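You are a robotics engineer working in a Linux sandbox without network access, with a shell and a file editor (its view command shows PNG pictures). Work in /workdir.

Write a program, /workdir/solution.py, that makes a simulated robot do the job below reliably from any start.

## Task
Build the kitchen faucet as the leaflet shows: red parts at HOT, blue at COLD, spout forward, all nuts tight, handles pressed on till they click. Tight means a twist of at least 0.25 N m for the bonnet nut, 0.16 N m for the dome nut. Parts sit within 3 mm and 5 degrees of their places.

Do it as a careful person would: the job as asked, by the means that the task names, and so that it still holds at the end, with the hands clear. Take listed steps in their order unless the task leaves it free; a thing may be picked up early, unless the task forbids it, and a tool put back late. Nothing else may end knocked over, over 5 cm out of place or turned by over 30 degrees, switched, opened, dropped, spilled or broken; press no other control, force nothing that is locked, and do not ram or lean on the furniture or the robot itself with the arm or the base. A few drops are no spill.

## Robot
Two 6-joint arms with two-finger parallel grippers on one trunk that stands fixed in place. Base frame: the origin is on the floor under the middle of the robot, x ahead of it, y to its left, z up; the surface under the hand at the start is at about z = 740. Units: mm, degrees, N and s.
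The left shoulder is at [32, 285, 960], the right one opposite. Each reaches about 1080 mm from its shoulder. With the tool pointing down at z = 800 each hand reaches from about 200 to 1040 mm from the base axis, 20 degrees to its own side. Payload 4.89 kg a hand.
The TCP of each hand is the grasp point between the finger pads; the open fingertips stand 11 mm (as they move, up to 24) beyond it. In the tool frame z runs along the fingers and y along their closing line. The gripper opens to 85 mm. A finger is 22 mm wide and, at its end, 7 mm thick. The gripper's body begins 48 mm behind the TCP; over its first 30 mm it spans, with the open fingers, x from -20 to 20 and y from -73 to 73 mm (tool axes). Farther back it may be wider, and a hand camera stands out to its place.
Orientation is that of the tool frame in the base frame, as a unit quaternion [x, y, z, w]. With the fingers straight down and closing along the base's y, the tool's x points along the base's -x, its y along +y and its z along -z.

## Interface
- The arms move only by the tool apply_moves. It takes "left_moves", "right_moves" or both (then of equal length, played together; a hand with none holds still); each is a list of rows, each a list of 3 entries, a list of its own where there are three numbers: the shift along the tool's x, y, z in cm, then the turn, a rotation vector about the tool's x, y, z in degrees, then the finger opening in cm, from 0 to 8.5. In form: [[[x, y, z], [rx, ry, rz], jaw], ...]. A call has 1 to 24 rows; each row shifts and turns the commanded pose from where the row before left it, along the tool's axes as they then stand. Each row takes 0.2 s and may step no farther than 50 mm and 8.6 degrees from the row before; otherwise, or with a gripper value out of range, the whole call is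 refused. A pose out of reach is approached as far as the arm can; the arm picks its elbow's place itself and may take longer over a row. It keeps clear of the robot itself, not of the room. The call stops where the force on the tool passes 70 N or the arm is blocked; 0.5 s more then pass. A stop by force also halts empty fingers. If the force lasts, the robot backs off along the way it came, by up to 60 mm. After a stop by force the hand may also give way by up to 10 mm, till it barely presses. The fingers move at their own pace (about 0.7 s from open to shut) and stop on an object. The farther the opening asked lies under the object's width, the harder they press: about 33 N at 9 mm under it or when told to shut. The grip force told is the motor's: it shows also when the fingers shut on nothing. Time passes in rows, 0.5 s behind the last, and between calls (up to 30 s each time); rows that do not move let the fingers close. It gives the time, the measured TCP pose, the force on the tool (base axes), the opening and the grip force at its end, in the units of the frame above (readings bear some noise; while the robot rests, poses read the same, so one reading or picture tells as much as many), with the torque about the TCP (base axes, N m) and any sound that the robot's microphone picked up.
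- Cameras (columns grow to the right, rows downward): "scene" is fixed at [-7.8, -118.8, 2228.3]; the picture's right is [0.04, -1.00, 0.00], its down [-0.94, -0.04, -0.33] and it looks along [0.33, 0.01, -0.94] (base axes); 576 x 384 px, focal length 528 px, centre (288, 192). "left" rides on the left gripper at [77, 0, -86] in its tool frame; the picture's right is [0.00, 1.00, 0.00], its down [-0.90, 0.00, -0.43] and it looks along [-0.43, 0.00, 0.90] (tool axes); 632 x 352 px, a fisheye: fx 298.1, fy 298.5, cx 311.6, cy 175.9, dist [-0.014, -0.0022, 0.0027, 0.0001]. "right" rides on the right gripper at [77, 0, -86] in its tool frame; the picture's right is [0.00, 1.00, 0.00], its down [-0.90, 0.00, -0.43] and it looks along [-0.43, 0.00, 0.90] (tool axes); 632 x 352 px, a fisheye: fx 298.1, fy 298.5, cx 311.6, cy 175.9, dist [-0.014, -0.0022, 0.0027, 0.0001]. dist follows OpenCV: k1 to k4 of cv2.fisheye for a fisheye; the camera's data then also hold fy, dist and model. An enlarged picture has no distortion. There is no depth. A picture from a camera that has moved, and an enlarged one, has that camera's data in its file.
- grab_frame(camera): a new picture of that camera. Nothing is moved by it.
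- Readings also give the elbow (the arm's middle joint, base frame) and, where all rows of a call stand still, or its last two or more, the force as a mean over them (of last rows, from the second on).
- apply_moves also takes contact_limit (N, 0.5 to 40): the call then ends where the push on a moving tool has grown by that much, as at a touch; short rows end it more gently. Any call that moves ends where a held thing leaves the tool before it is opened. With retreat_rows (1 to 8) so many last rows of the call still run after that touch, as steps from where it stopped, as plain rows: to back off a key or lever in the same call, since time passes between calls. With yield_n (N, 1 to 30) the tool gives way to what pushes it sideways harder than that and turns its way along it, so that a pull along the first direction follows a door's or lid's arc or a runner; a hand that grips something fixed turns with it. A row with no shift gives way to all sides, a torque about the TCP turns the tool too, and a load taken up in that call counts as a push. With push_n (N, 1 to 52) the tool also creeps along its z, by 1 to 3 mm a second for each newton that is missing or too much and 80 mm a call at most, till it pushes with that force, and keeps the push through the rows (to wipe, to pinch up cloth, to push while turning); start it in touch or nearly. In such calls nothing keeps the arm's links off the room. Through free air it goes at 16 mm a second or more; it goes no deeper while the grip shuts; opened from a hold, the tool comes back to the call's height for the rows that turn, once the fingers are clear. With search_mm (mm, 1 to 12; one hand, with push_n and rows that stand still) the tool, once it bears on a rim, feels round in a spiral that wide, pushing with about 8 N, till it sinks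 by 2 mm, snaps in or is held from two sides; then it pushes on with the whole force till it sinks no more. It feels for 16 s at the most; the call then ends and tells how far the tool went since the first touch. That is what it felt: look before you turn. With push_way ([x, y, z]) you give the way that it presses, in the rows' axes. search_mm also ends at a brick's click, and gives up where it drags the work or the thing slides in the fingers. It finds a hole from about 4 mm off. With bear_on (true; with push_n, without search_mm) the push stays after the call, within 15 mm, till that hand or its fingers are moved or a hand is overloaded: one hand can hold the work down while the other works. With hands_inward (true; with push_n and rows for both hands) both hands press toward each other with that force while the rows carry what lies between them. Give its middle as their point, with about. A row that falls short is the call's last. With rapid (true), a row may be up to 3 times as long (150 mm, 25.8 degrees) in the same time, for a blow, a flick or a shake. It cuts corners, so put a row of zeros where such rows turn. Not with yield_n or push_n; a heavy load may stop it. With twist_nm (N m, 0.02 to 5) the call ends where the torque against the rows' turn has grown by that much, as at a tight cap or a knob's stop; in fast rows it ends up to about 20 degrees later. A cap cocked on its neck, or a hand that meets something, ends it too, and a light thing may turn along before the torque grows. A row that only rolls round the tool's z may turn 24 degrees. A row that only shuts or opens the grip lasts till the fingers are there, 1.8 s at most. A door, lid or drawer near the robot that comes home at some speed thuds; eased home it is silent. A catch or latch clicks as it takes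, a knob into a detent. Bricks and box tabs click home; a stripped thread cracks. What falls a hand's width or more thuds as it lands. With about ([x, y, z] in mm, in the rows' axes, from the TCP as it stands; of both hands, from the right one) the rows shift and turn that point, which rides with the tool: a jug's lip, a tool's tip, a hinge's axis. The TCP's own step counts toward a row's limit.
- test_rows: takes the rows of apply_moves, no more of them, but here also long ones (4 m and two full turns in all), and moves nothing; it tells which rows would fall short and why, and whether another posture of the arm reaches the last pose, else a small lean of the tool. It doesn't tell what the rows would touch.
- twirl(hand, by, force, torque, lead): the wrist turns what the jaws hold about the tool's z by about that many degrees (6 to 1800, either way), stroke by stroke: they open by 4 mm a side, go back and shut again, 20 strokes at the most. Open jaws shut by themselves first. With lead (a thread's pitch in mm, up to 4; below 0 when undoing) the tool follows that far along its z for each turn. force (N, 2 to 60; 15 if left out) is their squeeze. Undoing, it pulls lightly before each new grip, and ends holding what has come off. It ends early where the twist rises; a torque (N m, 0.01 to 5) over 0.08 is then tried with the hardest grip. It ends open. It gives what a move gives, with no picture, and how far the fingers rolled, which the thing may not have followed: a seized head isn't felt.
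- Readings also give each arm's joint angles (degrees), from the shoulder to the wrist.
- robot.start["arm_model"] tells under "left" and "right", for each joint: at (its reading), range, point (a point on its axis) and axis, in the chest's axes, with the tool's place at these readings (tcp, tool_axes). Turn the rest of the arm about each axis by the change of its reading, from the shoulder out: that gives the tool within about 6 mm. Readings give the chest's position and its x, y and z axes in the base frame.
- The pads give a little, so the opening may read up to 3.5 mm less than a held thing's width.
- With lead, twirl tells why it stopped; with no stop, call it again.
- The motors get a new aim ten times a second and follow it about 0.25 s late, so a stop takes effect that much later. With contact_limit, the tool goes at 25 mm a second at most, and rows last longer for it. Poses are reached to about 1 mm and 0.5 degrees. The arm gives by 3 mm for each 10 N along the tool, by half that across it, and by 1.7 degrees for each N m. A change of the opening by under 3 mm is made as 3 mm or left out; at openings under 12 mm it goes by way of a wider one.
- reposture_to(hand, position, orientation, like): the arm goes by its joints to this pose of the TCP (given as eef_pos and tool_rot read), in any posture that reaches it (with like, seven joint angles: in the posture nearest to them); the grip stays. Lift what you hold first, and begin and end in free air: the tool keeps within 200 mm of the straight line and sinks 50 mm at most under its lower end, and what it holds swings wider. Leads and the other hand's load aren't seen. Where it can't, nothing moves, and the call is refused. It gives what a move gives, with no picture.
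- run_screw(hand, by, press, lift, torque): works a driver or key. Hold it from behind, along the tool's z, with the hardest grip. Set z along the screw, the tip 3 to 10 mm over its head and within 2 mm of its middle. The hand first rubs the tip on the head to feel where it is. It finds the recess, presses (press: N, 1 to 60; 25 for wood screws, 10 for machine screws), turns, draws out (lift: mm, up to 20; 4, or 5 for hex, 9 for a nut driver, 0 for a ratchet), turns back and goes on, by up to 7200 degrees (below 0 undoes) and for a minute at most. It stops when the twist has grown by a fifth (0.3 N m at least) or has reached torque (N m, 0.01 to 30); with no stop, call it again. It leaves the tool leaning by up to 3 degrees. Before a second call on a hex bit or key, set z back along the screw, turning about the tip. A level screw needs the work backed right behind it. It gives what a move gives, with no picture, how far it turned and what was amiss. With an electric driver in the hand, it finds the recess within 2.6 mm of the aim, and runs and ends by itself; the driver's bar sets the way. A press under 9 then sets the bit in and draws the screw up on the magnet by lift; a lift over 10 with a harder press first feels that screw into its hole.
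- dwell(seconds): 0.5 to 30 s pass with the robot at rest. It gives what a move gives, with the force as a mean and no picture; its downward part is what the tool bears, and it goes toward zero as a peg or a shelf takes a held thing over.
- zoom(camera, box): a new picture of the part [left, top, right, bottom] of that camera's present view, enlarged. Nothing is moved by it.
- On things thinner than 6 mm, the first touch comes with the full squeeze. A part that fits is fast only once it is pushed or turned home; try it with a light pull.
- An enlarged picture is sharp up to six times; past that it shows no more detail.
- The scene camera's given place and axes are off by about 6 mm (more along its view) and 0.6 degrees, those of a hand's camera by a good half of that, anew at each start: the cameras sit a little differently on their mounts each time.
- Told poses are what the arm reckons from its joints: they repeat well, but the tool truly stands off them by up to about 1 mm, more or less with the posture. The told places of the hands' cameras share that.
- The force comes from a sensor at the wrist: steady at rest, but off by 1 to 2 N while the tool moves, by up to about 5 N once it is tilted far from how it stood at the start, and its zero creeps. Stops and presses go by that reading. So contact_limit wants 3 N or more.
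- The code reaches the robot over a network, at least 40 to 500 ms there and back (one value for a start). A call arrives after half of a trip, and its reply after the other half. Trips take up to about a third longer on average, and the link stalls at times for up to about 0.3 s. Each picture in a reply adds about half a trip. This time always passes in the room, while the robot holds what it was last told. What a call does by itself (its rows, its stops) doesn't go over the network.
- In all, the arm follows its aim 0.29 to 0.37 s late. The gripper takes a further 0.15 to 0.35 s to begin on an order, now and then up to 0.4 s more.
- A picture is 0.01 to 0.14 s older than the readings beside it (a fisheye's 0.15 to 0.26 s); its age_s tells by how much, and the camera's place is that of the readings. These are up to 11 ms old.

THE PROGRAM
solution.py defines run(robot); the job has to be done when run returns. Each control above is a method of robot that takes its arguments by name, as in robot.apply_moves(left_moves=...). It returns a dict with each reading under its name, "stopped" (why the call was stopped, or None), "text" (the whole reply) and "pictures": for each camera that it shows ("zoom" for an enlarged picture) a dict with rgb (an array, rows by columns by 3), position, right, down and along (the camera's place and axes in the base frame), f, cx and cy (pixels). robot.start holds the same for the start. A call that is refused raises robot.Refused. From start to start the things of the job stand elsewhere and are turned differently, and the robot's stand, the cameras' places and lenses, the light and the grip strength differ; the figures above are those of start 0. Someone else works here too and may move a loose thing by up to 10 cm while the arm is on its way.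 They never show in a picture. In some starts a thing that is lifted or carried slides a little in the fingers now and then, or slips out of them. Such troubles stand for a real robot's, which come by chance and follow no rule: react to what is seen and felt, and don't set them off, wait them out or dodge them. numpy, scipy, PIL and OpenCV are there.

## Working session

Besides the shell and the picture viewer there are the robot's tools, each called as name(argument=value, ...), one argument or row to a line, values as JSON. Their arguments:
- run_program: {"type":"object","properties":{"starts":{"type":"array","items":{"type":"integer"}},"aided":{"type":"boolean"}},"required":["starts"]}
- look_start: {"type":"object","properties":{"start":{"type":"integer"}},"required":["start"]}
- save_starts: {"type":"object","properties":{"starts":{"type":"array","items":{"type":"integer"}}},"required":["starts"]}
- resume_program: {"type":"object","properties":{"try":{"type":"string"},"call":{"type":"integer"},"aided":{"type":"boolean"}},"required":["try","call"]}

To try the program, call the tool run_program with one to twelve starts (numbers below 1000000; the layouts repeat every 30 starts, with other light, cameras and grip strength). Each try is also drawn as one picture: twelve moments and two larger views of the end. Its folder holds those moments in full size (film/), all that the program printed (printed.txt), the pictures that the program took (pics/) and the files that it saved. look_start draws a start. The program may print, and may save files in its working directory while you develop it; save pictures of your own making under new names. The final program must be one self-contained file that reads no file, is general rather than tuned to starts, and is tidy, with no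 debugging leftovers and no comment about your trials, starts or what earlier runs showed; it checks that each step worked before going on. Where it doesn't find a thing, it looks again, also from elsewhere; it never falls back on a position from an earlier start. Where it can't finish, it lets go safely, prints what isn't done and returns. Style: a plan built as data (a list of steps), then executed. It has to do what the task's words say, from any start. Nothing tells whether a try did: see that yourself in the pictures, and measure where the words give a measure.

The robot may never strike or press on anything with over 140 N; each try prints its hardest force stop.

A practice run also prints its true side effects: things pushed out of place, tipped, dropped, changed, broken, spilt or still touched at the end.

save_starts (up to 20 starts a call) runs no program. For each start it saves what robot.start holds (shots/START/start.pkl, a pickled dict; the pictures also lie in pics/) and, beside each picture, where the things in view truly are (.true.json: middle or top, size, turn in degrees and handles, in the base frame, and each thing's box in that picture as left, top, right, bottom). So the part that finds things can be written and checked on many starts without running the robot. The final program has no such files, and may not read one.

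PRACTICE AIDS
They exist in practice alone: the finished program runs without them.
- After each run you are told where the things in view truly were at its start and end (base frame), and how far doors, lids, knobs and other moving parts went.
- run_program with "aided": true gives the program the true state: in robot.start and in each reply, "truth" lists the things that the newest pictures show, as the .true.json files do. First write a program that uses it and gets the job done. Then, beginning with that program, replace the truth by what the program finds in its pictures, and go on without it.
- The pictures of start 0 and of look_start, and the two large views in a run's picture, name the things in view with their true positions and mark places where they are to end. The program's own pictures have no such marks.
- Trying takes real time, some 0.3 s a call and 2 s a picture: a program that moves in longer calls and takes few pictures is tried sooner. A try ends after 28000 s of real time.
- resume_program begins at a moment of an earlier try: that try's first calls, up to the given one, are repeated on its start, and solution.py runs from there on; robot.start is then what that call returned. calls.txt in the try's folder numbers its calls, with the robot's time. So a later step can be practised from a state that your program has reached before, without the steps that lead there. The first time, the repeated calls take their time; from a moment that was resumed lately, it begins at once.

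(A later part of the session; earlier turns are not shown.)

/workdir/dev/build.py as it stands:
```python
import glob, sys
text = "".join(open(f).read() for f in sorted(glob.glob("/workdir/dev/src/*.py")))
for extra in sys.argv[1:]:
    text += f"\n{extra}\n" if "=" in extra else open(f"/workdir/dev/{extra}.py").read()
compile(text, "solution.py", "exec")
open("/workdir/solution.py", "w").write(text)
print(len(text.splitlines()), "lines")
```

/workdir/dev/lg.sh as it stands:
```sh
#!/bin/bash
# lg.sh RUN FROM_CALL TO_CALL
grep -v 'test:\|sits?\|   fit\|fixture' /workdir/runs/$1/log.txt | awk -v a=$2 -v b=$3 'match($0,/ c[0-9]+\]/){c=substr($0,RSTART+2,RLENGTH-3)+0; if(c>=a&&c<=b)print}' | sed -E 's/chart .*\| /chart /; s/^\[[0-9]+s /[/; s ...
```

View /workdir/runs/034_start50/film.png

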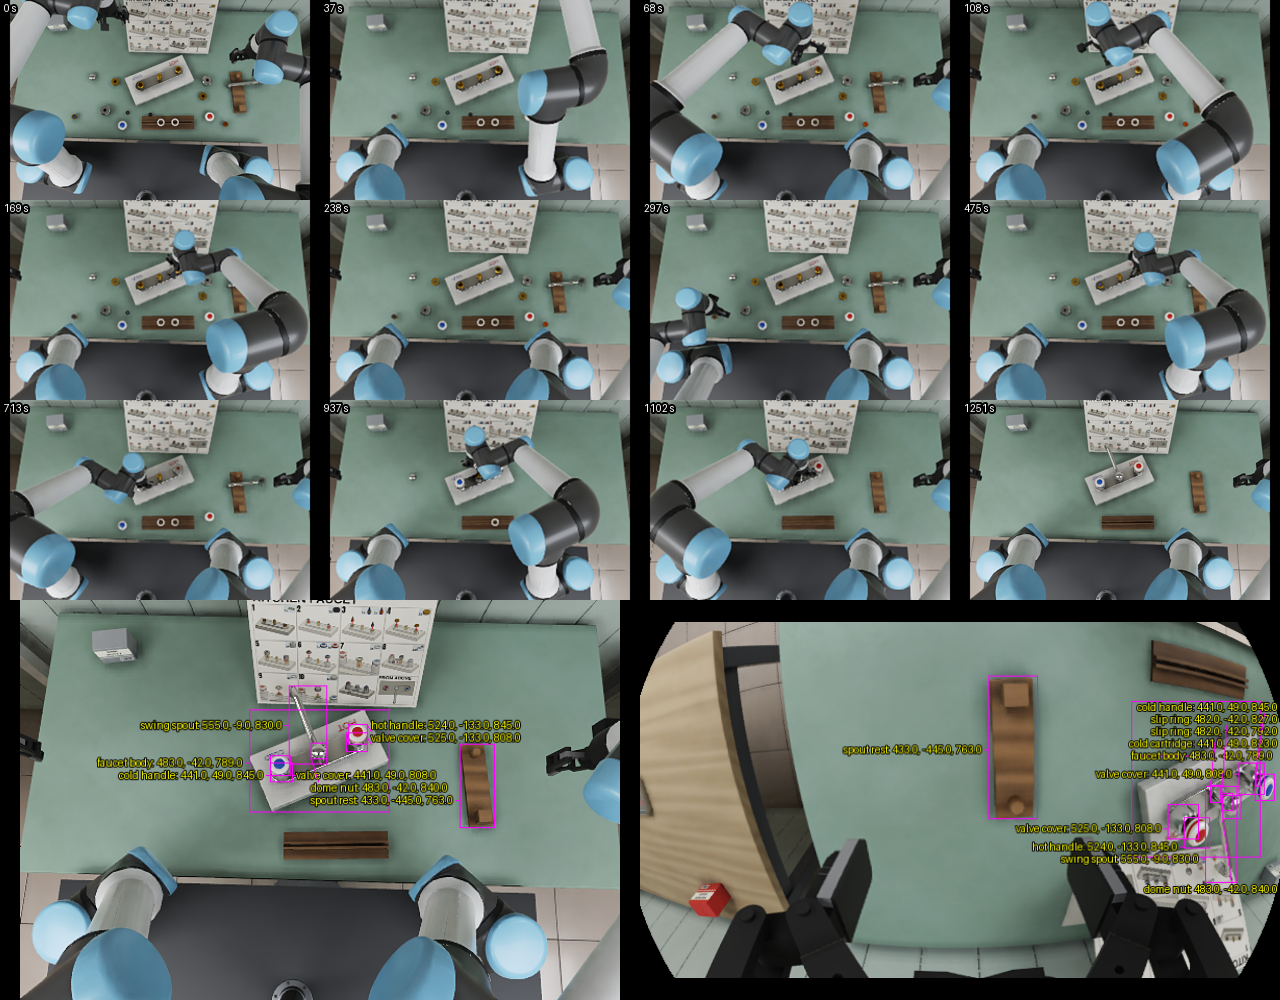

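```bash
cd /workdir; df -h /workdir | tail -1; python3 dev/build.py trace drop2
```

```text
/dev/vda        252G   13G   69G  16% /
2130 lines
```

run_program(
  starts=[80,81,84,85,86,88,89,83],
  aided=true,
)

```text
start 80: the program ran to its end; ended at 4244 s after 1949 calls; force stops 0; side effects: none; picture: runs/035_start80/film.png
truly, at the start (base frame, mm): faucet body middle [483.0, -42.0, 789.0], turned 115.0 degrees; seat washer middle [312.0, 113.0, 743.0], turned -126.0 degrees; hot cartridge middle [267.0, -374.0, 763.0], turned -123.0 degrees; valve cover middle [317.0, 221.0, 758.0], turned 123.0 degrees; seat washer middle [305.0, -2.0, 746.0], turned -25.0 degrees; cold cartridge middle [283.0, 376.0, 763.0], turned 163.0 degrees; valve cover middle [485.0, -284.0, 758.0], turned -80.0 degrees; slip ring middle [266.0, -55.0, 757.0], turned -88.0 degrees; swing spout middle [476.0, -480.0, 766.0], turned -169.0 degrees; slip ring middle [269.0, -125.0, 757.0], turned -88.0 degrees; bonnet nut middle [470.0, 186.0, 747.0], turned -46.0 degrees; hot handle middle [302.0, -295.0, 753.0], turned -80.0 degrees; bonnet nut middle [406.0, -265.0, 747.0], turned -74.0 degrees; cold handle middle [247.0, 133.0, 753.0], turned 48.0 degrees; dome nut middle [494.0, 305.0, 751.0], turned -144.0 degrees; spout rest middle [433.0, -445.0, 763.0], turned -86.0 degrees
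truly, at the end (base frame, mm): faucet body middle [483.0, -42.0, 789.0], turned 115.0 degrees; seat washer middle [440.0, 48.0, 797.0], turned -122.0 degrees; hot cartridge middle [525.0, -132.0, 823.0], turned -131.0 degrees; valve cover middle [439.0, 49.0, 808.0], turned -151.0 degrees; seat washer middle [525.0, -133.0, 797.0], turned -47.0 degrees; cold cartridge middle [440.0, 49.0, 823.0], turned 114.0 degrees; valve cover middle [525.0, -132.0, 808.0], turned 156.0 degrees; slip ring middle [483.0, -42.0, 792.0], turned -79.0 degrees; swing spout middle [624.0, -209.0, 766.0], turned 175.0 degrees; slip ring middle [269.0, -126.0, 757.0], turned -88.0 degrees; bonnet nut middle [440.0, 49.0, 812.0], turned -77.0 degrees; hot handle middle [525.0, -132.0, 845.0], turned -55.0 degrees; bonnet nut middle [525.0, -132.0, 812.0], turned -69.0 degrees; cold handle middle [440.0, 49.0, 845.0], turned -175.0 degrees; dome nut middle [494.0, 305.0, 751.0], turned -144.0 degrees; spout rest middle [433.0, -445.0, 763.0], turned -86.0 degrees
12 setbacks; Not done: mount the swing spout at POST; mount the slip ring; real 5673 cpu 1405 MB 489

start 81: the program ran to its end; ended at 2606 s after 1361 calls; force stops 1, the hardest at 70 N; side effects: none; picture: runs/035_start81/film.png
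truly, at the start (base frame, mm): faucet body middle [504.0, -32.0, 789.0], turned -89.0 degrees; seat washer middle [318.0, -217.0, 743.0], turned 89.0 degrees; hot cartridge middle [400.0, -387.0, 763.0], turned 135.0 degrees; valve cover middle [460.0, 386.0, 758.0], turned 38.0 degrees; seat washer middle [381.0, -54.0, 749.0], turned 169.0 degrees; cold cartridge middle [547.0, 183.0, 763.0], turned -109.0 degrees; valve cover middle [577.0, -260.0, 758.0], turned -136.0 degrees; slip ring middle [356.0, 18.0, 757.0], turned -93.0 degrees; swing spout middle [676.0, -474.0, 755.0], turned 10.0 degrees; slip ring middle [353.0, -52.0, 757.0], turned -93.0 degrees; bonnet nut middle [451.0, 208.0, 747.0], turned 3.0 degrees; hot handle middle [309.0, -414.0, 753.0], turned -75.0 degrees; bonnet nut middle [473.0, -307.0, 747.0], turned 38.0 degrees; cold handle middle [350.0, 177.0, 753.0], turned 60.0 degrees; dome nut middle [681.0, 314.0, 751.0], turned 120.0 degrees; spout rest middle [632.0, -379.0, 763.0], turned -81.0 degrees
truly, at the end (base frame, mm): faucet body middle [504.0, -32.0, 789.0], turned -89.0 degrees; seat washer middle [502.0, 68.0, 797.0], turned 102.0 degrees; hot cartridge middle [503.0, 68.0, 823.0], turned -175.0 degrees; valve cover middle [503.0, 69.0, 808.0], turned -7.0 degrees; seat washer middle [505.0, -132.0, 797.0], turned 75.0 degrees; cold cartridge middle [505.0, -133.0, 823.0], turned 150.0 degrees; valve cover middle [505.0, -132.0, 808.0], turned 75.0 degrees; slip ring middle [504.0, -32.0, 827.0], turned -119.0 degrees; swing spout middle [425.0, -32.0, 830.0], turned -90.0 degrees; slip ring middle [504.0, -32.0, 792.0], turned -92.0 degrees; bonnet nut middle [503.0, 68.0, 812.0], turned -25.0 degrees; hot handle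 middle [503.0, 68.0, 845.0], turned -15.0 degrees; bonnet nut middle [505.0, -132.0, 812.0], turned 42.0 degrees; cold handle middle [505.0, -133.0, 845.0], turned 45.0 degrees; dome nut middle [504.0, -32.0, 840.0], turned 94.0 degrees; spout rest middle [631.0, -380.0, 763.0], turned -81.0 degrees
7 setbacks; The faucet is built.; real 3697 cpu 433 MB 478

start 84: the program ran to its end; ended at 3515 s after 1989 calls; force stops 0; side effects: none; picture: runs/035_start84/film.png
truly, at the start (base frame, mm): faucet body middle [536.0, 110.0, 789.0], turned -87.0 degrees; seat washer middle [389.0, 269.0, 743.0], turned -29.0 degrees; hot cartridge middle [556.0, -121.0, 763.0], turned 114.0 degrees; valve cover middle [544.0, 354.0, 758.0], turned 9.0 degrees; seat washer middle [328.0, -95.0, 758.0], turned -43.0 degrees; cold cartridge middle [456.0, 523.0, 763.0], turned 65.0 degrees; valve cover middle [438.0, -139.0, 758.0], turned -168.0 degrees; slip ring middle [323.0, 140.0, 757.0], turned -86.0 degrees; swing spout middle [535.0, -300.0, 762.0], turned -18.0 degrees; slip ring middle [328.0, 70.0, 757.0], turned -86.0 degrees; bonnet nut middle [470.0, 338.0, 747.0], turned 165.0 degrees; hot handle middle [291.0, -267.0, 753.0], turned -110.0 degrees; bonnet nut middle [344.0, -90.0, 747.0], turned -133.0 degrees; cold handle middle [304.0, 315.0, 753.0], turned -16.0 degrees; dome nut middle [438.0, 462.0, 751.0], turned 28.0 degrees; spout rest middle [528.0, -285.0, 763.0], turned -101.0 degrees
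truly, at the end (base frame, mm): faucet body middle [536.0, 110.0, 789.0], turned -87.0 degrees; seat washer middle [531.0, 210.0, 797.0], turned -41.0 degrees; hot cartridge middle [531.0, 210.0, 823.0], turned 147.0 degrees; valve cover middle [531.0, 209.0, 808.0], turned 57.0 degrees; seat washer middle [541.0, 10.0, 797.0], turned -43.0 degrees; cold cartridge middle [541.0, 10.0, 823.0], turned 9.0 degrees; valve cover middle [542.0, 9.0, 808.0], turned 60.0 degrees; slip ring middle [536.0, 110.0, 792.0], turned -84.0 degrees; swing spout middle [456.0, 107.0, 829.0], turned -88.0 degrees; slip ring middle [485.0, 103.0, 778.0], turned -109.0 degrees; bonnet nut middle [531.0, 210.0, 812.0], turned 139.0 degrees; hot handle middle [531.0, 210.0, 845.0], turned -61.0 degrees; bonnet nut middle [541.0, 10.0, 812.0], turned -146.0 degrees; cold handle middle [541.0, 10.0, 845.0], turned -42.0 degrees; dome nut middle [438.0, 462.0, 751.0], turned 28.0 degrees; spout rest middle [528.0, -285.0, 763.0], turned -101.0 degrees
11 setbacks; Not done: mount the slip ring at POST; mount the dome nut at; real 4913 cpu 1009 MB 516

start 85: the program ran to its end; ended at 2182 s after 1266 calls; force stops 0; side effects: none; picture: runs/035_start85/film.png
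truly, at the start (base frame, mm): faucet body middle [705.0, -82.0, 789.0], turned -95.0 degrees; seat washer middle [617.0, 196.0, 743.0], turned -32.0 degrees; hot cartridge middle [480.0, -431.0, 763.0], turned -5.0 degrees; valve cover middle [632.0, 345.0, 758.0], turned -147.0 degrees; seat washer middle [499.0, -247.0, 743.0], turned -126.0 degrees; cold cartridge middle [534.0, -47.0, 763.0], turned 4.0 degrees; valve cover middle [651.0, -299.0, 758.0], turned 11.0 degrees; slip ring middle [438.0, 5.0, 757.0], turned -85.0 degrees; swing spout middle [816.0, -511.0, 755.0], turned 42.0 degrees; slip ring middle [444.0, -65.0, 757.0], turned -85.0 degrees; bonnet nut middle [685.0, 168.0, 747.0], turned -138.0 degrees; hot handle middle [465.0, -361.0, 753.0], turned 17.0 degrees; bonnet nut middle [580.0, -295.0, 747.0], turned 93.0 degrees; cold handle middle [542.0, 167.0, 753.0], turned 176.0 degrees; dome nut middle [746.0, 198.0, 751.0], turned -3.0 degrees; washer board middle [441.0, -30.0, 747.0], turned -85.0 degrees
truly, at the end (base frame, mm): faucet body middle [705.0, -82.0, 789.0], turned -95.0 degrees; seat washer middle [714.0, 17.0, 797.0], turned -39.0 degrees; hot cartridge middle [715.0, 18.0, 823.0], turned 52.0 degrees; valve cover middle [715.0, 18.0, 808.0], turned 148.0 degrees; seat washer middle [696.0, -181.0, 797.0], turned -124.0 degrees; cold cartridge middle [696.0, -182.0, 823.0], turned -15.0 degrees; valve cover middle [696.0, -181.0, 808.0], turned 20.0 degrees; slip ring middle [705.0, -82.0, 827.0], turned -156.0 degrees; swing spout middle [626.0, -73.0, 830.0], turned -96.0 degrees; slip ring middle [706.0, -82.0, 792.0], turned -93.0 degrees; bonnet nut middle [714.0, 18.0, 812.0], turned -160.0 degrees; hot handle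 middle [715.0, 18.0, 845.0], turned 117.0 degrees; bonnet nut middle [696.0, -181.0, 812.0], turned 87.0 degrees; cold handle middle [696.0, -182.0, 845.0], turned 141.0 degrees; dome nut middle [705.0, -82.0, 840.0], turned -34.0 degrees; spout rest middle [691.0, -525.0, 763.0], turned -72.0 degrees
8 setbacks; The faucet is built.; real 3261 cpu 458 MB 476

start 86: the program ran to its end; ended at 1425 s after 822 calls; force stops 0; side effects: none; picture: runs/035_start86/film.png
truly, at the start (base frame, mm): faucet body middle [774.0, 79.0, 789.0], turned -85.0 degrees; seat washer middle [630.0, 245.0, 743.0], turned 58.0 degrees; hot cartridge middle [572.0, -149.0, 763.0], turned 119.0 degrees; valve cover middle [830.0, 436.0, 758.0], turned -104.0 degrees; seat washer middle [800.0, -151.0, 743.0], turned -68.0 degrees; cold cartridge middle [640.0, 424.0, 763.0], turned -67.0 degrees; valve cover middle [631.0, -334.0, 758.0], turned -32.0 degrees; slip ring middle [557.0, 55.0, 757.0], turned -96.0 degrees; swing spout middle [813.0, -335.0, 781.0], turned -158.0 degrees; slip ring middle [550.0, -15.0, 757.0], turned -96.0 degrees; bonnet nut middle [634.0, 328.0, 747.0], turned -74.0 degrees; hot handle middle [667.0, -228.0, 753.0], turned -110.0 degrees; bonnet nut middle [740.0, -138.0, 747.0], turned -108.0 degrees; cold handle middle [640.0, 503.0, 753.0], turned 157.0 degrees; dome nut middle [796.0, 560.0, 751.0], turned 109.0 degrees; washer board middle [554.0, 20.0, 747.0], turned -96.0 degrees
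truly, at the end (base frame, mm): faucet body middle [774.0, 79.0, 789.0], turned -85.0 degrees; seat washer middle [766.0, 179.0, 797.0], turned 45.0 degrees; hot cartridge middle [766.0, 179.0, 823.0], turned 140.0 degrees; valve cover middle [766.0, 179.0, 808.0], turned 36.0 degrees; seat washer middle [781.0, -21.0, 797.0], turned -53.0 degrees; cold cartridge middle [782.0, -20.0, 823.0], turned -105.0 degrees; valve cover middle [781.0, -20.0, 808.0], turned -177.0 degrees; slip ring middle [774.0, 80.0, 792.0], turned -88.0 degrees; swing spout middle [694.0, 74.0, 830.0], turned -87.0 degrees; slip ring middle [774.0, 79.0, 827.0], turned -146.0 degrees; bonnet nut middle [766.0, 179.0, 812.0], turned -95.0 degrees; hot handle middle [766.0, 179.0, 845.0], turned -76.0 degrees; bonnet nut middle [782.0, -20.0, 812.0], turned -106.0 degrees; cold handle middle [782.0, -20.0, 845.0], turned 117.0 degrees; dome nut middle [774.0, 79.0, 840.0], turned 72.0 degrees
2 setbacks; The faucet is built.; real 2261 cpu 174 MB 463

start 88: the program ran to its end; ended at 3644 s after 2089 calls; force stops 0; side effects: none; picture: runs/035_start88/film.png
truly, at the start (base frame, mm): faucet body middle [613.0, 57.0, 789.0], turned 92.0 degrees; seat washer middle [422.0, -241.0, 743.0], turned -143.0 degrees; hot cartridge middle [495.0, -46.0, 763.0], turned -18.0 degrees; valve cover middle [603.0, 301.0, 758.0], turned -118.0 degrees; seat washer middle [430.0, 47.0, 743.0], turned -72.0 degrees; cold cartridge middle [527.0, 271.0, 763.0], turned 83.0 degrees; valve cover middle [345.0, -270.0, 758.0], turned -150.0 degrees; slip ring middle [354.0, 26.0, 757.0], turned -93.0 degrees; swing spout middle [567.0, -265.0, 766.0], turned 6.0 degrees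; slip ring middle [350.0, -44.0, 757.0], turned -93.0 degrees; bonnet nut middle [442.0, 214.0, 747.0], turned -62.0 degrees; hot handle middle [414.0, -421.0, 753.0], turned 168.0 degrees; bonnet nut middle [449.0, -275.0, 747.0], turned -104.0 degrees; cold handle middle [363.0, 306.0, 753.0], turned 55.0 degrees; dome nut middle [629.0, 429.0, 751.0], turned -136.0 degrees; spout rest middle [630.0, -287.0, 763.0], turned -78.0 degrees
truly, at the end (base frame, mm): faucet body middle [718.0, 3.0, 789.0], turned 81.0 degrees; seat washer middle [733.0, 101.0, 797.0], turned -145.0 degrees; hot cartridge middle [703.0, -96.0, 823.0], turned -59.0 degrees; valve cover middle [704.0, -95.0, 808.0], turned -161.0 degrees; seat washer middle [703.0, -95.0, 797.0], turned -114.0 degrees; cold cartridge middle [734.0, 102.0, 823.0], turned 57.0 degrees; valve cover middle [734.0, 101.0, 808.0], turned -116.0 degrees; slip ring middle [718.0, 3.0, 792.0], turned -132.0 degrees; swing spout middle [742.0, -73.0, 830.0], turned 17.0 degrees; slip ring middle [718.0, 3.0, 827.0], turned -133.0 degrees; bonnet nut middle [733.0, 102.0, 812.0], turned -80.0 degrees; hot handle middle [703.0, -96.0, 845.0], turned -156.0 degrees; bonnet nut middle [703.0, -96.0, 812.0], turned -113.0 degrees; cold handle middle [734.0, 102.0, 845.0], turned -155.0 degrees; dome nut middle [718.0, 3.0, 840.0], turned -165.0 degrees
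21 setbacks; Not done: aim the spout forward; try that the dome nut has s; real 6638 cpu 1007 MB 537

start 89: the program ran to its end; ended at 6782 s after 2992 calls; force stops 0; side effects: none; picture: runs/035_start89/film.png
truly, at the start (base frame, mm): faucet body middle [483.0, -73.0, 789.0], turned -85.0 degrees; seat washer middle [290.0, -48.0, 749.0], turned 3.0 degrees; hot cartridge middle [304.0, -435.0, 763.0], turned 78.0 degrees; valve cover middle [326.0, 338.0, 758.0], turned -170.0 degrees; seat washer middle [298.0, -260.0, 743.0], turned -33.0 degrees; cold cartridge middle [476.0, 148.0, 763.0], turned 55.0 degrees; valve cover middle [634.0, -316.0, 758.0], turned 165.0 degrees; slip ring middle [320.0, -79.0, 757.0], turned -87.0 degrees; swing spout middle [505.0, -533.0, 766.0], turned 120.0 degrees; slip ring middle [323.0, -149.0, 757.0], turned -87.0 degrees; bonnet nut middle [440.0, 240.0, 747.0], turned 156.0 degrees; hot handle middle [230.0, -272.0, 753.0], turned -80.0 degrees; bonnet nut middle [339.0, -321.0, 747.0], turned 54.0 degrees; cold handle middle [284.0, 258.0, 753.0], turned 78.0 degrees; dome nut middle [583.0, 266.0, 751.0], turned -37.0 degrees; leaflet middle [753.0, 26.0, 873.0], turned -86.0 degrees
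truly, at the end (base frame, mm): faucet body middle [483.0, -73.0, 789.0], turned -85.0 degrees; seat washer middle [475.0, 27.0, 797.0], turned -13.0 degrees; hot cartridge middle [475.0, 27.0, 823.0], turned 159.0 degrees; valve cover middle [326.0, 338.0, 758.0], turned -170.0 degrees; seat washer middle [490.0, -171.0, 797.0], turned -26.0 degrees; cold cartridge middle [490.0, -172.0, 823.0], turned 29.0 degrees; valve cover middle [634.0, -316.0, 758.0], turned 165.0 degrees; slip ring middle [320.0, -79.0, 757.0], turned -87.0 degrees; swing spout middle [505.0, -533.0, 766.0], turned 120.0 degrees; slip ring middle [323.0, -149.0, 757.0], turned -87.0 degrees; bonnet nut middle [181.0, -27.0, 759.0], turned 30.0 degrees; hot handle middle [230.0, -272.0, 753.0], turned -80.0 degrees; bonnet nut middle [475.0, 27.0, 812.0], turned 85.0 degrees; cold handle middle [284.0, 258.0, 753.0], turned 78.0 degrees; dome nut middle [583.0, 266.0, 751.0], turned -37.0 degrees; spout rest middle [457.0, -480.0, 763.0], turned -65.0 degrees
10 setbacks; Not done: mount the bonnet nut at COLD; tighten the bonnet n; real 9175 cpu 3159 MB 456

start 83: the program ran to its end; ended at 2500 s after 1310 calls; force stops 0; side effects: none; picture: runs/035_start83/film.png
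truly, at the start (base frame, mm): faucet body middle [537.0, -84.0, 789.0], turned -85.0 degrees; seat washer middle [342.0, 60.0, 743.0], turned -46.0 degrees; hot cartridge middle [436.0, -507.0, 763.0], turned -39.0 degrees; valve cover middle [572.0, 300.0, 758.0], turned -158.0 degrees; seat washer middle [567.0, -364.0, 743.0], turned 118.0 degrees; cold cartridge middle [422.0, 331.0, 763.0], turned -22.0 degrees; valve cover middle [651.0, -348.0, 758.0], turned -101.0 degrees; slip ring middle [349.0, -124.0, 757.0], turned -86.0 degrees; swing spout middle [616.0, -554.0, 772.0], turned 107.0 degrees; slip ring middle [354.0, -194.0, 757.0], turned -86.0 degrees; bonnet nut middle [404.0, 68.0, 747.0], turned -103.0 degrees; hot handle middle [386.0, -388.0, 753.0], turned 159.0 degrees; bonnet nut middle [514.0, -323.0, 747.0], turned -14.0 degrees; cold handle middle [401.0, 168.0, 753.0], turned -137.0 degrees; dome nut middle [534.0, 188.0, 751.0], turned 70.0 degrees; spout rest middle [692.0, -499.0, 763.0], turned -125.0 degrees
truly, at the end (base frame, mm): faucet body middle [537.0, -84.0, 789.0], turned -85.0 degrees; seat washer middle [528.0, 15.0, 797.0], turned -54.0 degrees; hot cartridge middle [528.0, 15.0, 823.0], turned 9.0 degrees; valve cover middle [529.0, 15.0, 808.0], turned -7.0 degrees; seat washer middle [546.0, -185.0, 797.0], turned 137.0 degrees; cold cartridge middle [547.0, -184.0, 823.0], turned -32.0 degrees; valve cover middle [547.0, -185.0, 808.0], turned -120.0 degrees; slip ring middle [538.0, -84.0, 792.0], turned -84.0 degrees; swing spout middle [458.0, -93.0, 830.0], turned -84.0 degrees; slip ring middle [537.0, -85.0, 827.0], turned -53.0 degrees; bonnet nut middle [528.0, 15.0, 812.0], turned -122.0 degrees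; hot handle middle [528.0, 15.0, 845.0], turned -150.0 degrees; bonnet nut middle [546.0, -184.0, 812.0], turned -4.0 degrees; cold handle middle [547.0, -184.0, 845.0], turned -162.0 degrees; dome nut middle [537.0, -84.0, 840.0], turned 56.0 degrees; spout rest middle [692.0, -499.0, 763.0], turned -125.0 degrees
8 setbacks; The faucet is built.; real 3444 cpu 398 MB 478
```

```bash
cd /workdir; for s in 80 81 84 88 89; do echo "== $s"; grep -n '!!\|DROP\|drop' runs/035_start$s/log.txt | cut -c1-150| head -34; done
```

```text
== 80
56:[318s c183] !! mount the hot cartridge at HOT: the hot cartridge slipped out of the left hand
129:[809s c405] !! mount the bonnet nut at COLD: the bonnet nut slipped out of the left hand
210:[1293s c644] !! mount the cold handle at COLD: the cold handle slipped out of the left hand
293:[1965s c972] !! mount the swing spout at POST: the swing spout slipped out of the right hand
310:[2253s c1092] !! mount the swing spout at POST: no hand gets to the swing spout
325:[2552s c1207] !! mount the swing spout at POST: the swing spout is no longer where it was seen
352:[3009s c1393] !! mount the swing spout at POST: no swing spout is found
367:[3261s c1505] !! mount the swing spout at POST: no hand gets to the swing spout
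380:[3481s c1610] !! mount the swing spout at POST: no hand gets to the swing spout
395:[3741s c1722] !! mount the swing spout at POST: no hand gets to the swing spout
413:[4079s c1876] !! mount the swing spout at POST: no hand gets to the swing spout
431:[4237s c1945] !! mount the swing spout at POST: no hand gets to the swing spout
432:[4244s c1949] !! Not done: mount the swing spout at POST; mount the slip ring at POST; mount the dome nut at POST; tighten the dome nut at POST; a
== 81
16:[186s c103] !! mount the seat washer at HOT: the seat washer slipped out of the right hand
41:[401s c240] !! mount the seat washer at COLD: the fingers do not hold the seat washer
67:[623s c381] !! mount the hot cartridge at HOT: the hot cartridge slipped out of the right hand
93:[788s c483] !! mount the cold cartridge at COLD: the cold cartridge slipped out of the right hand
109:[943s c567] !! mount the cold cartridge at COLD: the cold cartridge is no longer where it was seen
249:[1727s c950] !! mount the slip ring at POST: the slip ring slipped out of the left hand
287:[1992s c1087] !! mount the swing spout at POST: the swing spout slipped out of the right hand
372:[2606s c1361] !! The faucet is built.
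== 84
196:[1118s c621] !! mount the slip ring at POST: the slip ring slipped out of the left hand
235:[1370s c759] !! mount the swing spout at POST: the swing spout slipped out of the right hand
269:[1752s c962] !! mount the slip ring at POST: no slip ring is found
290:[2048s c1129] !! mount the slip ring at POST: no slip ring is found
311:[2346s c1298] !! mount the slip ring at POST: no slip ring is found
332:[2637s c1467] !! mount the slip ring at POST: no slip ring is found
353:[2918s c1634] !! mount the slip ring at POST: no slip ring is found
374:[3199s c1801] !! mount the slip ring at POST: no slip ring is found
384:[3283s c1861] !! mount the slip ring at POST: no hand gets to the slip ring
394:[3383s c1922] !! mount the slip ring at POST: no hand gets to the slip ring
404:[3485s c1983] !! mount the slip ring at POST: no hand gets to the slip ring
405:[3515s c1989] !! Not done: mount the slip ring at POST; mount the dome nut at POST; tighten the dome nut at POST; aim the spout forward; try that 
== 88
42:[240s c165] !! mount the hot cartridge at HOT: the hot cartridge slipped out of the right hand
88:[490s c317] !! mount the bonnet nut at HOT: the bonnet nut slipped out of the right hand
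188:[1064s c600] !! mount the cold handle at COLD: the cold handle slipped out of the left hand
253:[1792s c901] !! mount the cold handle at COLD: no cold handle is found
309:[2145s c1118] !! mount the slip ring at POST: the slip ring slipped out of the right hand
365:[2372s c1281] !! mount the swing spout at POST: the right hand fell short
368:[2389s c1288] !! mount the swing spout at POST: the right hand fell short
369:[2396s c1294] !! mount the swing spout at POST: the right hand fell short
390:[2538s c1382] !! mount the swing spout at POST: the right hand fell short
439:[2768s c1534] !! mount the swing spout at POST: the right hand fell short
442:[2785s c1541] !! mount the swing spout at POST: the right hand fell short
444:[2792s c1548] !! mount the swing spout at POST: the right hand fell short
485:[3061s c1684] !! aim the spout forward: no hand gets to the spout
489:[3131s c1733] !! aim the spout forward: no hand gets to the spout
493:[3202s c1783] !! aim the spout forward: no hand gets to the spout
497:[3274s c1833] !! aim the spout forward: no hand gets to the spout
500:[3346s c1883] !! aim the spout forward: the spout is not seen on its post
504:[3416s c1933] !! aim the spout forward: no hand gets to the spout
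508:[3488s c1983] !! aim the spout forward: no hand gets to the spout
512:[3560s c2033] !! aim the spout forward: no hand gets to the spout
516:[3630s c2083] !! aim the spout forward: no hand gets to the spout
517:[3644s c2089] !! Not done: aim the spout forward; try that the dome nut has stayed tight; see that the spout has stayed forward
== 89
69:[383s c226] !! mount the bonnet nut at HOT: the bonnet nut slipped out of the left hand
155:[1263s c576] !! mount the bonnet nut at COLD: no bonnet nut is found
226:[2027s c888] !! mount the bonnet nut at COLD: no bonnet nut is found
297:[2798s c1207] !! mount the bonnet nut at COLD: no bonnet nut is found
358:[3472s c1500] !! mount the bonnet nut at COLD: no bonnet nut is found
419:[4143s c1793] !! mount the bonnet nut at COLD: no bonnet nut is found
484:[4828s c2096] !! mount the bonnet nut at COLD: no bonnet nut is found
545:[5453s c2385] !! mount the bonnet nut at COLD: no bonnet nut is found
606:[6067s c2672] !! mount the bonnet nut at COLD: no bonnet nut is found
675:[6761s c2985] !! mount the bonnet nut at COLD: no bonnet nut is found
676:[6782s c2992] !! Not done: mount the bonnet nut at COLD; tighten the bonnet nut at COLD; mount the valve cover at HOT; mount the valve cover at CO
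```

```bash
cd /workdir; cat dev/drop2.py; grep -n "chart body" runs/035_start88/log.txt | cut -c1-130; dev/lg.sh 035_start88 1215 1300 170
```

```text
# ---------------------------------------------------------------- development: parts are let fall on purpose
_follow, DROPPED = Hand.follow, {}
RNG = np.random.default_rng()


def follow(hand, stops, *a, **k):
    step = NOW["step"]
    if hand.load and sys._getframe(1).f_code.co_name == "approach" and sys._getframe(3).f_code.co_name == "bring":
        DROPPED[step] = DROPPED.get(step, 0) + 1
        if DROPPED[step] == 1 and RNG.random() < (0.7 if hand.load is SWING_SPOUT else 0.3):
            rows = hand.rows(stops, 45.0)
            cut = int(RNG.integers(6, max(min(len(rows) - 2, 22), 7)))
            rows = rows[:cut - 2] + [[r[0], r[1], (hand.span + 12) / 10] for r in rows[cut - 2:cut + 2]]
            for first in range(0, len(rows), 24):
                hand.read(hand.robot.apply_moves(**{hand.name + "_moves": rows[first:first + 24]}))
            say("  LET FALL", hand.load.name, "row", cut, hand.load_pose.place)
            hand.set_jaw(hand.jaw)
    return _follow(hand, stops, *a, **k)


Hand.follow = follow
2:[45s c38]   chart body[614.  60.]1.09 board[354.  -4.]0.81 rest[ 630. -282.]0.81 leaflet[760. -10.]1.07 | swing_spout[ 560. -177
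8:[131s c88]   chart body[612.  56.]1.09 board[352.  -8.]0.84 rest[ 630. -288.]0.81 leaflet[758. -12.]1.07 | swing_spout[ 560. -18
43:[293s c209]   chart body[612.  56.]1.07 board[352.  -8.]0.84 rest[ 630. -286.]0.80 leaflet[756.  -6.]1.05 | swing_spout[ 560. -
89:[542s c361]   chart body[612.  56.]1.04 board[352.  -8.]0.85 rest[ 630. -286.]0.82 leaflet[758. -12.]1.11 | swing_spout[ 556. -
189:[1116s c644]   chart body[612.  56.]1.10 board[352.  -8.]0.85 rest[ 630. -288.]0.79 leaflet[756.  -8.]1.05 | swing_spout[ 561.
199:[1230s c706]   chart body[612.  56.]1.11 board[352.  -8.]0.84 rest[ 630. -288.]0.81 leaflet[758.  -8.]1.06 | swing_spout[ 559.
214:[1466s c786]   chart body[612.  56.]1.09 board[352.  -8.]0.84 rest[ 630. -286.]0.82 leaflet[758. -12.]1.10 | swing_spout[ 554.
255:[1854s c944]   chart body[714.   2.]0.88 board[352.  -8.]0.86 rest[ 630. -288.]0.80 leaflet[818. -24.]0.93 | swing_spout[ 560.
265:[1963s c1007]   chart body[718.   2.]0.94 board[352.  -8.]0.85 rest[ 630. -288.]0.81 leaflet[820. -24.]0.87 | swing_spout[ 554
310:[2199s c1163]   chart body[718.   2.]0.97 board[352.  -8.]0.88 rest[ 630. -288.]0.81 leaflet[820. -24.]0.90 | swing_spout[ 560
370:[2446s c1336]   chart body[720.   2.]0.97 board[352.  -8.]0.87 rest[ 630. -288.]0.87 leaflet[820. -24.]0.84 | swing_spout[1015
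392:[2607s c1434]   chart body[720.   2.]0.94 board[352.  -8.]0.87 rest[ 630. -288.]0.88 leaflet[820. -24.]0.86 | swing_spout[474.
445:[2841s c1590]   chart body[716.   4.]0.96 board[352.  -8.]0.88 rest[ 630. -288.]0.86 leaflet[820. -22.]0.91 | swing_spout[1042
486:[3114s c1726]   chart body[716.   4.]0.92 board[352.  -8.]0.89 rest[ 630. -288.]0.87 leaflet[820. -22.]0.86 | STRAY[ 794. -154
490:[3185s c1776]   chart body[716.   4.]0.93 board[352.  -8.]0.91 rest[ 630. -288.]0.88 leaflet[820. -22.]0.92 | STRAY[ 794. -139
494:[3257s c1826]   chart body[716.   4.]0.91 board[352.  -8.]0.90 rest[ 630. -288.]0.86 leaflet[820. -22.]0.90 |  
498:[3329s c1876]   chart body[704.   4.]0.90 board[352.  -8.]0.91 rest[ 630. -288.]0.86 leaflet[820. -22.]0.83 | STRAY[753.  97.]
501:[3399s c1926]   chart body[716.   4.]0.94 board[352.  -8.]0.92 rest[ 630. -288.]0.88 leaflet[820. -22.]0.93 |  
505:[3471s c1976]   chart body[716.   4.]0.92 board[352.  -8.]0.91 rest[ 630. -288.]0.87 leaflet[820. -22.]0.88 | STRAY[ 791. -159
509:[3542s c2026]   chart body[716.   2.]0.92 board[352.  -8.]0.91 rest[ 630. -288.]0.88 leaflet[820. -22.]0.86 | STRAY[ 797. -142
513:[3613s c2076]   chart body[716.   4.]0.93 board[352.  -8.]0.92 rest[ 630. -288.]0.88 leaflet[818. -20.]0.93 |  
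[c1216] straddle right [ 556.5 -181 742.1] tilt 12.0 m 0.88 tool [ 565.6 -247.3 769.1] yaw -84 tilt 11 jaw 32 v361 
[c1218] grasp open 18.0 held [61.1 -0.2 38.8] m 0.94 slant 1 able ['left', 'right'] (cpu 15)
[c1224] seat [718.9 2.1 790 ] yaw -9 v363 
[c1226] watch [718.7 2.5 841.4] tilt 0.4 m 0.99 held [61.8 -0.1 38.5] v364 
[c1229] watch [719.3 2 837.7] tilt 0.6 m 0.99 held [61.4 -0.1 38.8] v365 
[c1231] watch [719.1 2.5 836.4] tilt 0.8 m 1.00 held [61.4 0.2 39.6] v366 
[c1231] lower STUCK [719.1 2.5 836.4] 
[c1234] watch [719.4 1.7 839.9] tilt 0.0 m 0.99 held [61.4 -0.1 39 ] v367 
[c1237] watch [719.3 1.6 837.4] tilt 0.9 m 0.98 held [61.3 -0.2 39.5] v368 
[c1239] watch [719.4 2.1 837 ] tilt 0.9 m 1.00 held [61.2 -0.2 39.6] v369 
[c1239] lower STUCK [719.4 2.1 837 ] 
[c1242] watch [719.3 2.3 839.8] tilt 0.2 m 1.00 held [61.4 0.1 39.6] v370 
[c1245] watch [718.9 2.6 824.4] tilt 1.6 m 0.95 held [60.8 0.4 43.8] v371 
[c1247] watch [718.5 6.3 825.5] tilt 8.6 m 0.95 held [61.8 4.1 42.5] v372 
[c1247] lower STUCK [718.5 6.3 825.5] 
[c1250] watch [719.8 -0.6 828.8] tilt 9.8 m 0.98 held [59.6 -0.4 43.4] v373 
[c1252] watch [719.2 0.7 825.7] tilt 3.8 m 1.00 held [58.4 -0.2 46.3] v374 
[c1254] watch [719.7 1.5 825.9] tilt 3.8 m 0.98 held [56.9 0.2 47.6] v375 
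[c1257] watch [719 1.7 814.4] tilt 5.3 m 0.95 held [53.9 -0.2 53.4] v376 
[c1259] watch [719.1 2 813.9] tilt 5.2 m 0.98 held [53.7 0.3 53.7] v377 
[c1259] lower STUCK [719.1 2 813.9] 
[c1262] watch [716.3 2.8 814 ] tilt 1.4 m 0.89 held [52.8 -0 60.3] v378 
[c1264] watch [716.3 3.1 813.8] tilt 1.1 m 0.90 held [52.8 0.7 60 ] v379 
[c1266] watch [716.4 2.8 814.2] tilt 0.9 m 0.91 held [53.1 0.1 60 ] v380 
[c1269] watch [720.1 1.1 820 ] tilt 4.1 m 0.88 held [51.9 -1 56.7] v381 
[c1269] lower STUCK [720.1 1.1 820 ] 
[c1272] watch [721.1 1.7 813.4] tilt 7.4 m 0.89 held [47.7 -0.1 59.6] v382 
[c1274] watch [721.3 1.2 812.9] tilt 7.6 m 0.91 held [45.4 -0.3 61.6] v383 
[c1276] watch [721.3 1.5 812.9] tilt 7.6 m 0.91 held [45.2 0.1 61.8] v384 
[c1279] watch [721.1 1.3 812.5] tilt 7.4 m 0.90 held [44.9 -0.1 62.1] v385 
[c1279] lower STUCK [721.1 1.3 812.5] 
[c1281] !! mount the swing spout at POST: the right hand fell short
[c1284] NO OPTION of 2520 
[c1285] NO OPTION of 2520 
[c1288] !! mount the swing spout at POST: the right hand fell short
[c1294] !! mount the swing spout at POST: the right hand fell short
```

```bash
cd /workdir; dev/lg.sh 035_start88 590 945 175; head -3 runs/035_start88/moves.txt | cut -c1-250
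```

```text
[c592] last [361.8 306.5 739.7] tilt 0.0 m 0.83 moved 0.1 v172 
[c595] straddle left [361.9 306.6 739.6] tilt 0.0 m 0.83 tool [362.5 306.6 768.8] yaw -15 tilt 0 jaw 59 v172 
[c597] grasp open 44.5 held [ 0.6 0.2 29.3] m 0.70 slant 0 able ['left', 'right'] (cpu 13)
[c599] LET FALL cold handle row 10 [559.3 187 858.9]
[c600] !! mount the cold handle at COLD: the cold handle slipped out of the left hand
[c644] chart swing_spout[ 561 -182.]0.69 cold_handle[488 226.]0.64 slip_ring[348 -42.]0.99 slip_ring[354 28.]0.99 dome_nut[628 430.]0.98 
[c657] inspect [606.8 161.6 831.5] tilt 0.0 m 0.00 true [490.0, 227.0, 733.0] tilt 0 (cpu 13)
[c657] sits False true [490.0, 227.0, 733.0] tilt 0 (cpu 14)
[c663] inspect [492.3 225.4 732.1] tilt 15.1 m 0.00 true [491.0, 226.0, 733.0] tilt 0 (cpu 11)
[c669] inspect [475.7 234.9 761.9] tilt 70.8 m 0.08 true [492.0, 225.0, 733.0] tilt 0 (cpu 15)
[c706] chart swing_spout[ 559 -182.]0.65 cold_handle[494 218.]0.91 slip_ring[348 -42.]0.99 slip_ring[354 28.]0.98 dome_nut[628 430.]0.99 
[c713] inspect [513.4 221.4 753.6] tilt 63.6 m 0.11 true [497.0, 218.0, 731.0] tilt 0 (cpu 10)
[c719] inspect [495.1 236.2 761.9] tilt 78.2 m 0.08 true [498.0, 217.0, 730.0] tilt 1 (cpu 15)
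[c725] inspect [549.3 192.4 770.6] tilt 0.0 m 0.00 true [500.0, 215.0, 734.0] tilt 0 (cpu 12)
[c731] inspect [498.6 201.8 766.5] tilt 100.2 m 0.13 true [501.0, 214.0, 733.0] tilt 1 (cpu 18)
[c737] inspect [606.9 -52.2 788.8] tilt 0.0 m 0.00 true [502.0, 212.0, 732.0] tilt 0 (cpu 32)
[c743] inspect [605.2 47.8 784.2] tilt 0.0 m 0.00 true [505.0, 209.0, 734.0] tilt 0 (cpu 30)
[c749] inspect [601.7 146.5 781.6] tilt 0.0 m 0.00 true [507.0, 206.0, 731.0] tilt 0 (cpu 31)
[c786] chart swing_spout[ 554 -182.]0.77 cold_handle[508 200.]1.12 slip_ring[348 -42.]0.97 slip_ring[354 28.]0.97 dome_nut[628 430.]0.99 
[c793] inspect [514.5 184.4 760.3] tilt 85.0 m 0.13 true [513.0, 197.0, 733.0] tilt 0 (cpu 10)
[c799] inspect [513.7 194 733.4] tilt 14.3 m 0.00 true [512.0, 194.0, 731.0] tilt 0 (cpu 15)
[c805] inspect [551.2 193.4 766.7] tilt 0.0 m 0.00 true [513.0, 192.0, 733.0] tilt 0 (cpu 12)
[c811] inspect [519.1 193 743.1] tilt 25.6 m 0.13 true [514.0, 190.0, 732.0] tilt 0 (cpu 16)
[c817] inspect [632.4 426.9 731.6] tilt 0.0 m 0.00 true [515.0, 188.0, 734.0] tilt 0 (cpu 10)
[c823] inspect [632.5 427 731.7] tilt 0.0 m 0.00 true [516.0, 187.0, 732.0] tilt 0 (cpu 16)
[c829] inspect [632.5 427 733.8] tilt 0.0 m 0.00 true [516.0, 183.0, 732.0] tilt 1 (cpu 10)
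[c835] inspect [353.7 21.9 744.5] tilt 0.0 m 0.00 true [516.0, 180.0, 732.0] tilt 0 (cpu 10)
[c841] inspect [356.4 23.8 749.4] tilt 0.0 m 0.00 true [516.0, 179.0, 732.0] tilt 0 (cpu 16)
[c847] inspect [353.8 22 743.9] tilt 0.0 m 0.00 true [517.0, 175.0, 731.0] tilt 1 (cpu 11)
[c853] inspect [346.5 -46.4 749.4] tilt 0.0 m 0.00 true [518.0, 172.0, 732.0] tilt 0 (cpu 10)
[c859] inspect [346.9 -46.4 749.9] tilt 0.0 m 0.00 true [518.0, 168.0, 731.0] tilt 1 (cpu 15)
[c865] inspect [349.6 -48.1 744.3] tilt 0.0 m 0.00 true [515.0, 164.0, 733.0] tilt 0 (cpu 11)
[c871] inspect [602.7 -34.5 878.1] tilt 149.9 m 0.23 true [519.0, 156.0, 731.0] tilt 0 (cpu 11)
[c877] inspect [600.2 -43.4 788.3] tilt 0.0 m 0.00 true [534.0, 151.0, 732.0] tilt 94 (cpu 17)
[c883] inspect [600.7 -46.1 787.7] tilt 0.0 m 0.00 true [543.0, 141.0, 732.0] tilt 101 (cpu 13)
[c889] inspect [582.8 -49.7 882.9] tilt 108.2 m 0.16 true [565.0, 141.0, 732.0] tilt 101 (cpu 11)
[c895] inspect [605.8 -68.4 790.5] tilt 0.0 m 0.00 true [585.0, 141.0, 732.0] tilt 101 (cpu 14)
[c901] inspect [632.9 -38.1 873 ] tilt 160.2 m 0.31 true [606.0, 141.0, 732.0] tilt 101 (cpu 11)
[c901] !! mount the cold handle at COLD: no cold handle is found
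[c926] heard: thud
[c944] chart swing_spout[ 560 -182.]0.68 slip_ring[354 28.]0.99 slip_ring[350 -42.]0.99 dome_nut[626 430.]0.98 STRAY[ 525 -244.]0.00 STRAY[694 187.]0.00 
1 4.0 right 16 aim [ 380. -520. 1080.] off [0.4 0.3 0. ] jaw 85.0 85.1 F [-0.1, 0.8, -0.1] 0.1  
3 7.2 left 12 aim [ 380.  430. 1080.] off [-0.2 -0.6  0.3] jaw 85.0 85.1 F [-0.1, 0.2, -0.5] 0.1  
4 view 0 left place [ 378.7  430.3 1080. ] aim [ 379.8  429.4 1080.3]
```

```bash
cd /workdir; dev/lg.sh 035_start84 600 965 190 | grep -v "watch\|lower ok\|last \["; dev/lg.sh 035_start84 1801 1862 190
```

```text
[c600] heard: snap
[c607] sits True true [541.0, 10.0, 845.0] tilt 0 
[c607] == mount the slip ring at POST
[c613] inspect [327.8 69.3 754.9] tilt 0.0 m 0.93 true [328.0, 70.0, 757.0] tilt 0 
[c617] straddle left [327.8 69.3 755 ] tilt 0.0 m 0.92 tool [327.9 69.6 778.5] yaw -75 tilt 0 jaw 50 v185 
[c619] grasp open 35.1 held [-0.2 -0.8 23.6] m 0.88 slant 0 able ['left', 'right'] 
[c621] stop: apply_moves stopped in row 14 (left hand): the held thing left the tool; the commanded pose is now the measured one
[c621] !! mount the slip ring at POST: the slip ring slipped out of the left hand
[c665] chart swing_spout[ 510 -383.]0.76 slip_ring[322 138.]1.00 dome_nut[438 460.]0.98 
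[c677] inspect [556.5 128.4 792.9] tilt 68.6 m 0.44 true [485.0, 103.0, 778.0] tilt 0 
[c677] sits False true [485.0, 103.0, 778.0] tilt 0 
[c684] inspect [322.9 138.8 754.8] tilt 0.0 m 0.93 true [323.0, 140.0, 757.0] tilt 0 
[c688] straddle left [322.9 138.9 754.6] tilt 0.0 m 0.95 tool [322.8 138.8 778.1] yaw -75 tilt 0 jaw 50 v205 
[c690] grasp open 35.1 held [ 0.2 -0.4 23.5] m 0.87 slant 0 able ['left', 'right'] 
[c695] seat [535.6 109.1 790 ] yaw -72 v207 
[c708] sits True true [536.0, 110.0, 792.0] tilt 0 
[c708] == clear the way for the spout
[c708] == mount the swing spout at POST
[c715] inspect [ 509.7 -384.5 761.3] tilt 94.6 m 1.05 true [535.0, -300.0, 762.0] tilt 97 (cpu 10)
[c719] straddle right [ 509.3 -384.2 762.1] tilt 96.6 m 1.01 tool [ 531.4 -349.7 777.2] yaw 98 tilt 35 jaw 32 v214 
[c721] grasp open 18.1 held [31.1 12 26.2] m 0.56 slant 62 able ['left', 'right'] (cpu 17)
[c726] set down [ 449.2 -554.2 750.6] tilt 31.7 m 0.56 tool tilt 33 yaw 60 
[c732] inspect [ 464.4 -568.6 758.8] tilt 85.5 m 0.97 true [528.0, -507.0, 755.0] tilt 90 (cpu 10)
[c736] straddle right [ 465.1 -568.2 759.6] tilt 90.7 m 1.00 tool [ 528.7 -518.7 771.4] yaw 46 tilt 36 jaw 25 v218 
[c738] grasp open 18.1 held [75.6 -3.9 29.3] m 0.73 slant 54 able ['left', 'right'] (cpu 11)
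[c744] set down [ 450.5 -560.2 747.1] tilt 18.1 m 0.73 tool tilt 39 yaw 20 
[c750] inspect [ 450 -560.4 743.3] tilt 10.5 m 1.07 true [522.0, -515.0, 766.0] tilt 12 (cpu 11)
[c754] straddle right [ 450.4 -560.4 742 ] tilt 11.7 m 1.08 tool [ 506.8 -523.9 768.8] yaw 32 tilt 11 jaw 32 v222 
[c756] grasp open 18.1 held [60.8 -0.3 38.9] m 0.97 slant 1 able ['left', 'right'] (cpu 12)
[c758] LET FALL swing spout row 16 [ 525.8 -202.4 828.6]
[c759] !! mount the swing spout at POST: the swing spout slipped out of the right hand
[c804] chart swing_spout[ 509 -311.]0.74 dome_nut[438 460.]0.99 
[c817] inspect [530.2 97.5 788.9] tilt 58.9 m 0.15 true [487.0, -230.0, 775.0] tilt 17 (cpu 24)
[c817] sits False true [487.0, -230.0, 775.0] tilt 17 (cpu 24)
[c824] inspect [ 504.6 -314 759.5] tilt 15.7 m 1.11 true [487.0, -230.0, 775.0] tilt 17 (cpu 11)
[c828] straddle right [ 504.9 -313.9 758.5] tilt 15.0 m 1.13 tool [ 490.1 -247.8 781.2] yaw 103 tilt 16 jaw 25 v242 
[c830] grasp open 18.1 held [59.1 0.7 40.4] m 0.88 slant 1 able ['left', 'right'] (cpu 12)
[c835] seat [535.9 109.7 790 ] yaw -177 v244 
[c848] sits True true [456.0, 107.0, 829.0] tilt 3 
[c848] == mount the slip ring at POST
[c887] chart dome_nut[438 462.]0.99 
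[c894] inspect [540.2 136.2 831.2] tilt 64.7 m 0.26 true [536.0, 110.0, 792.0] tilt 2 (cpu 18)
[c900] inspect [534.8 36.9 834.3] tilt 68.5 m 0.20 true [536.0, 110.0, 792.0] tilt 2 (cpu 17)
[c906] inspect [577.6 -55.2 758.9] tilt 66.1 m 0.31 true [536.0, 110.0, 792.0] tilt 2 (cpu 18)
[c943] chart dome_nut[438 460.]0.98 
[c950] inspect [436.1 461.1 751.8] tilt 29.9 m 0.43 true [485.0, 103.0, 778.0] tilt 0 
[c956] inspect [434.7 461.3 749.7] tilt 44.2 m 0.22 true [485.0, 103.0, 778.0] tilt 0 (cpu 8)
[c962] inspect [427 460 777.6] tilt 88.9 m 0.22 true [485.0, 103.0, 778.0] tilt 0 
[c962] !! mount the slip ring at POST: no slip ring is found
[c1801] inspect [432.5 458.4 778.8] tilt 74.9 m 0.20 true [485.0, 103.0, 778.0] tilt 0 
[c1801] !! mount the slip ring at POST: no slip ring is found
[c1843] chart dome_nut[438 460.]0.98 
[c1855] inspect [510 136 809.1] tilt 89.2 m 0.77 true [536.0, 110.0, 792.0] tilt 2 
[c1855] sits False true [536.0, 110.0, 792.0] tilt 2 
[c1861] inspect [504.6 134.7 798.3] tilt 84.4 m 0.59 true [485.0, 103.0, 778.0] tilt 0 
[c1861] NO OPTION of 6960 (cpu 13)
[c1861] !! mount the slip ring at POST: no hand gets to the slip ring
```

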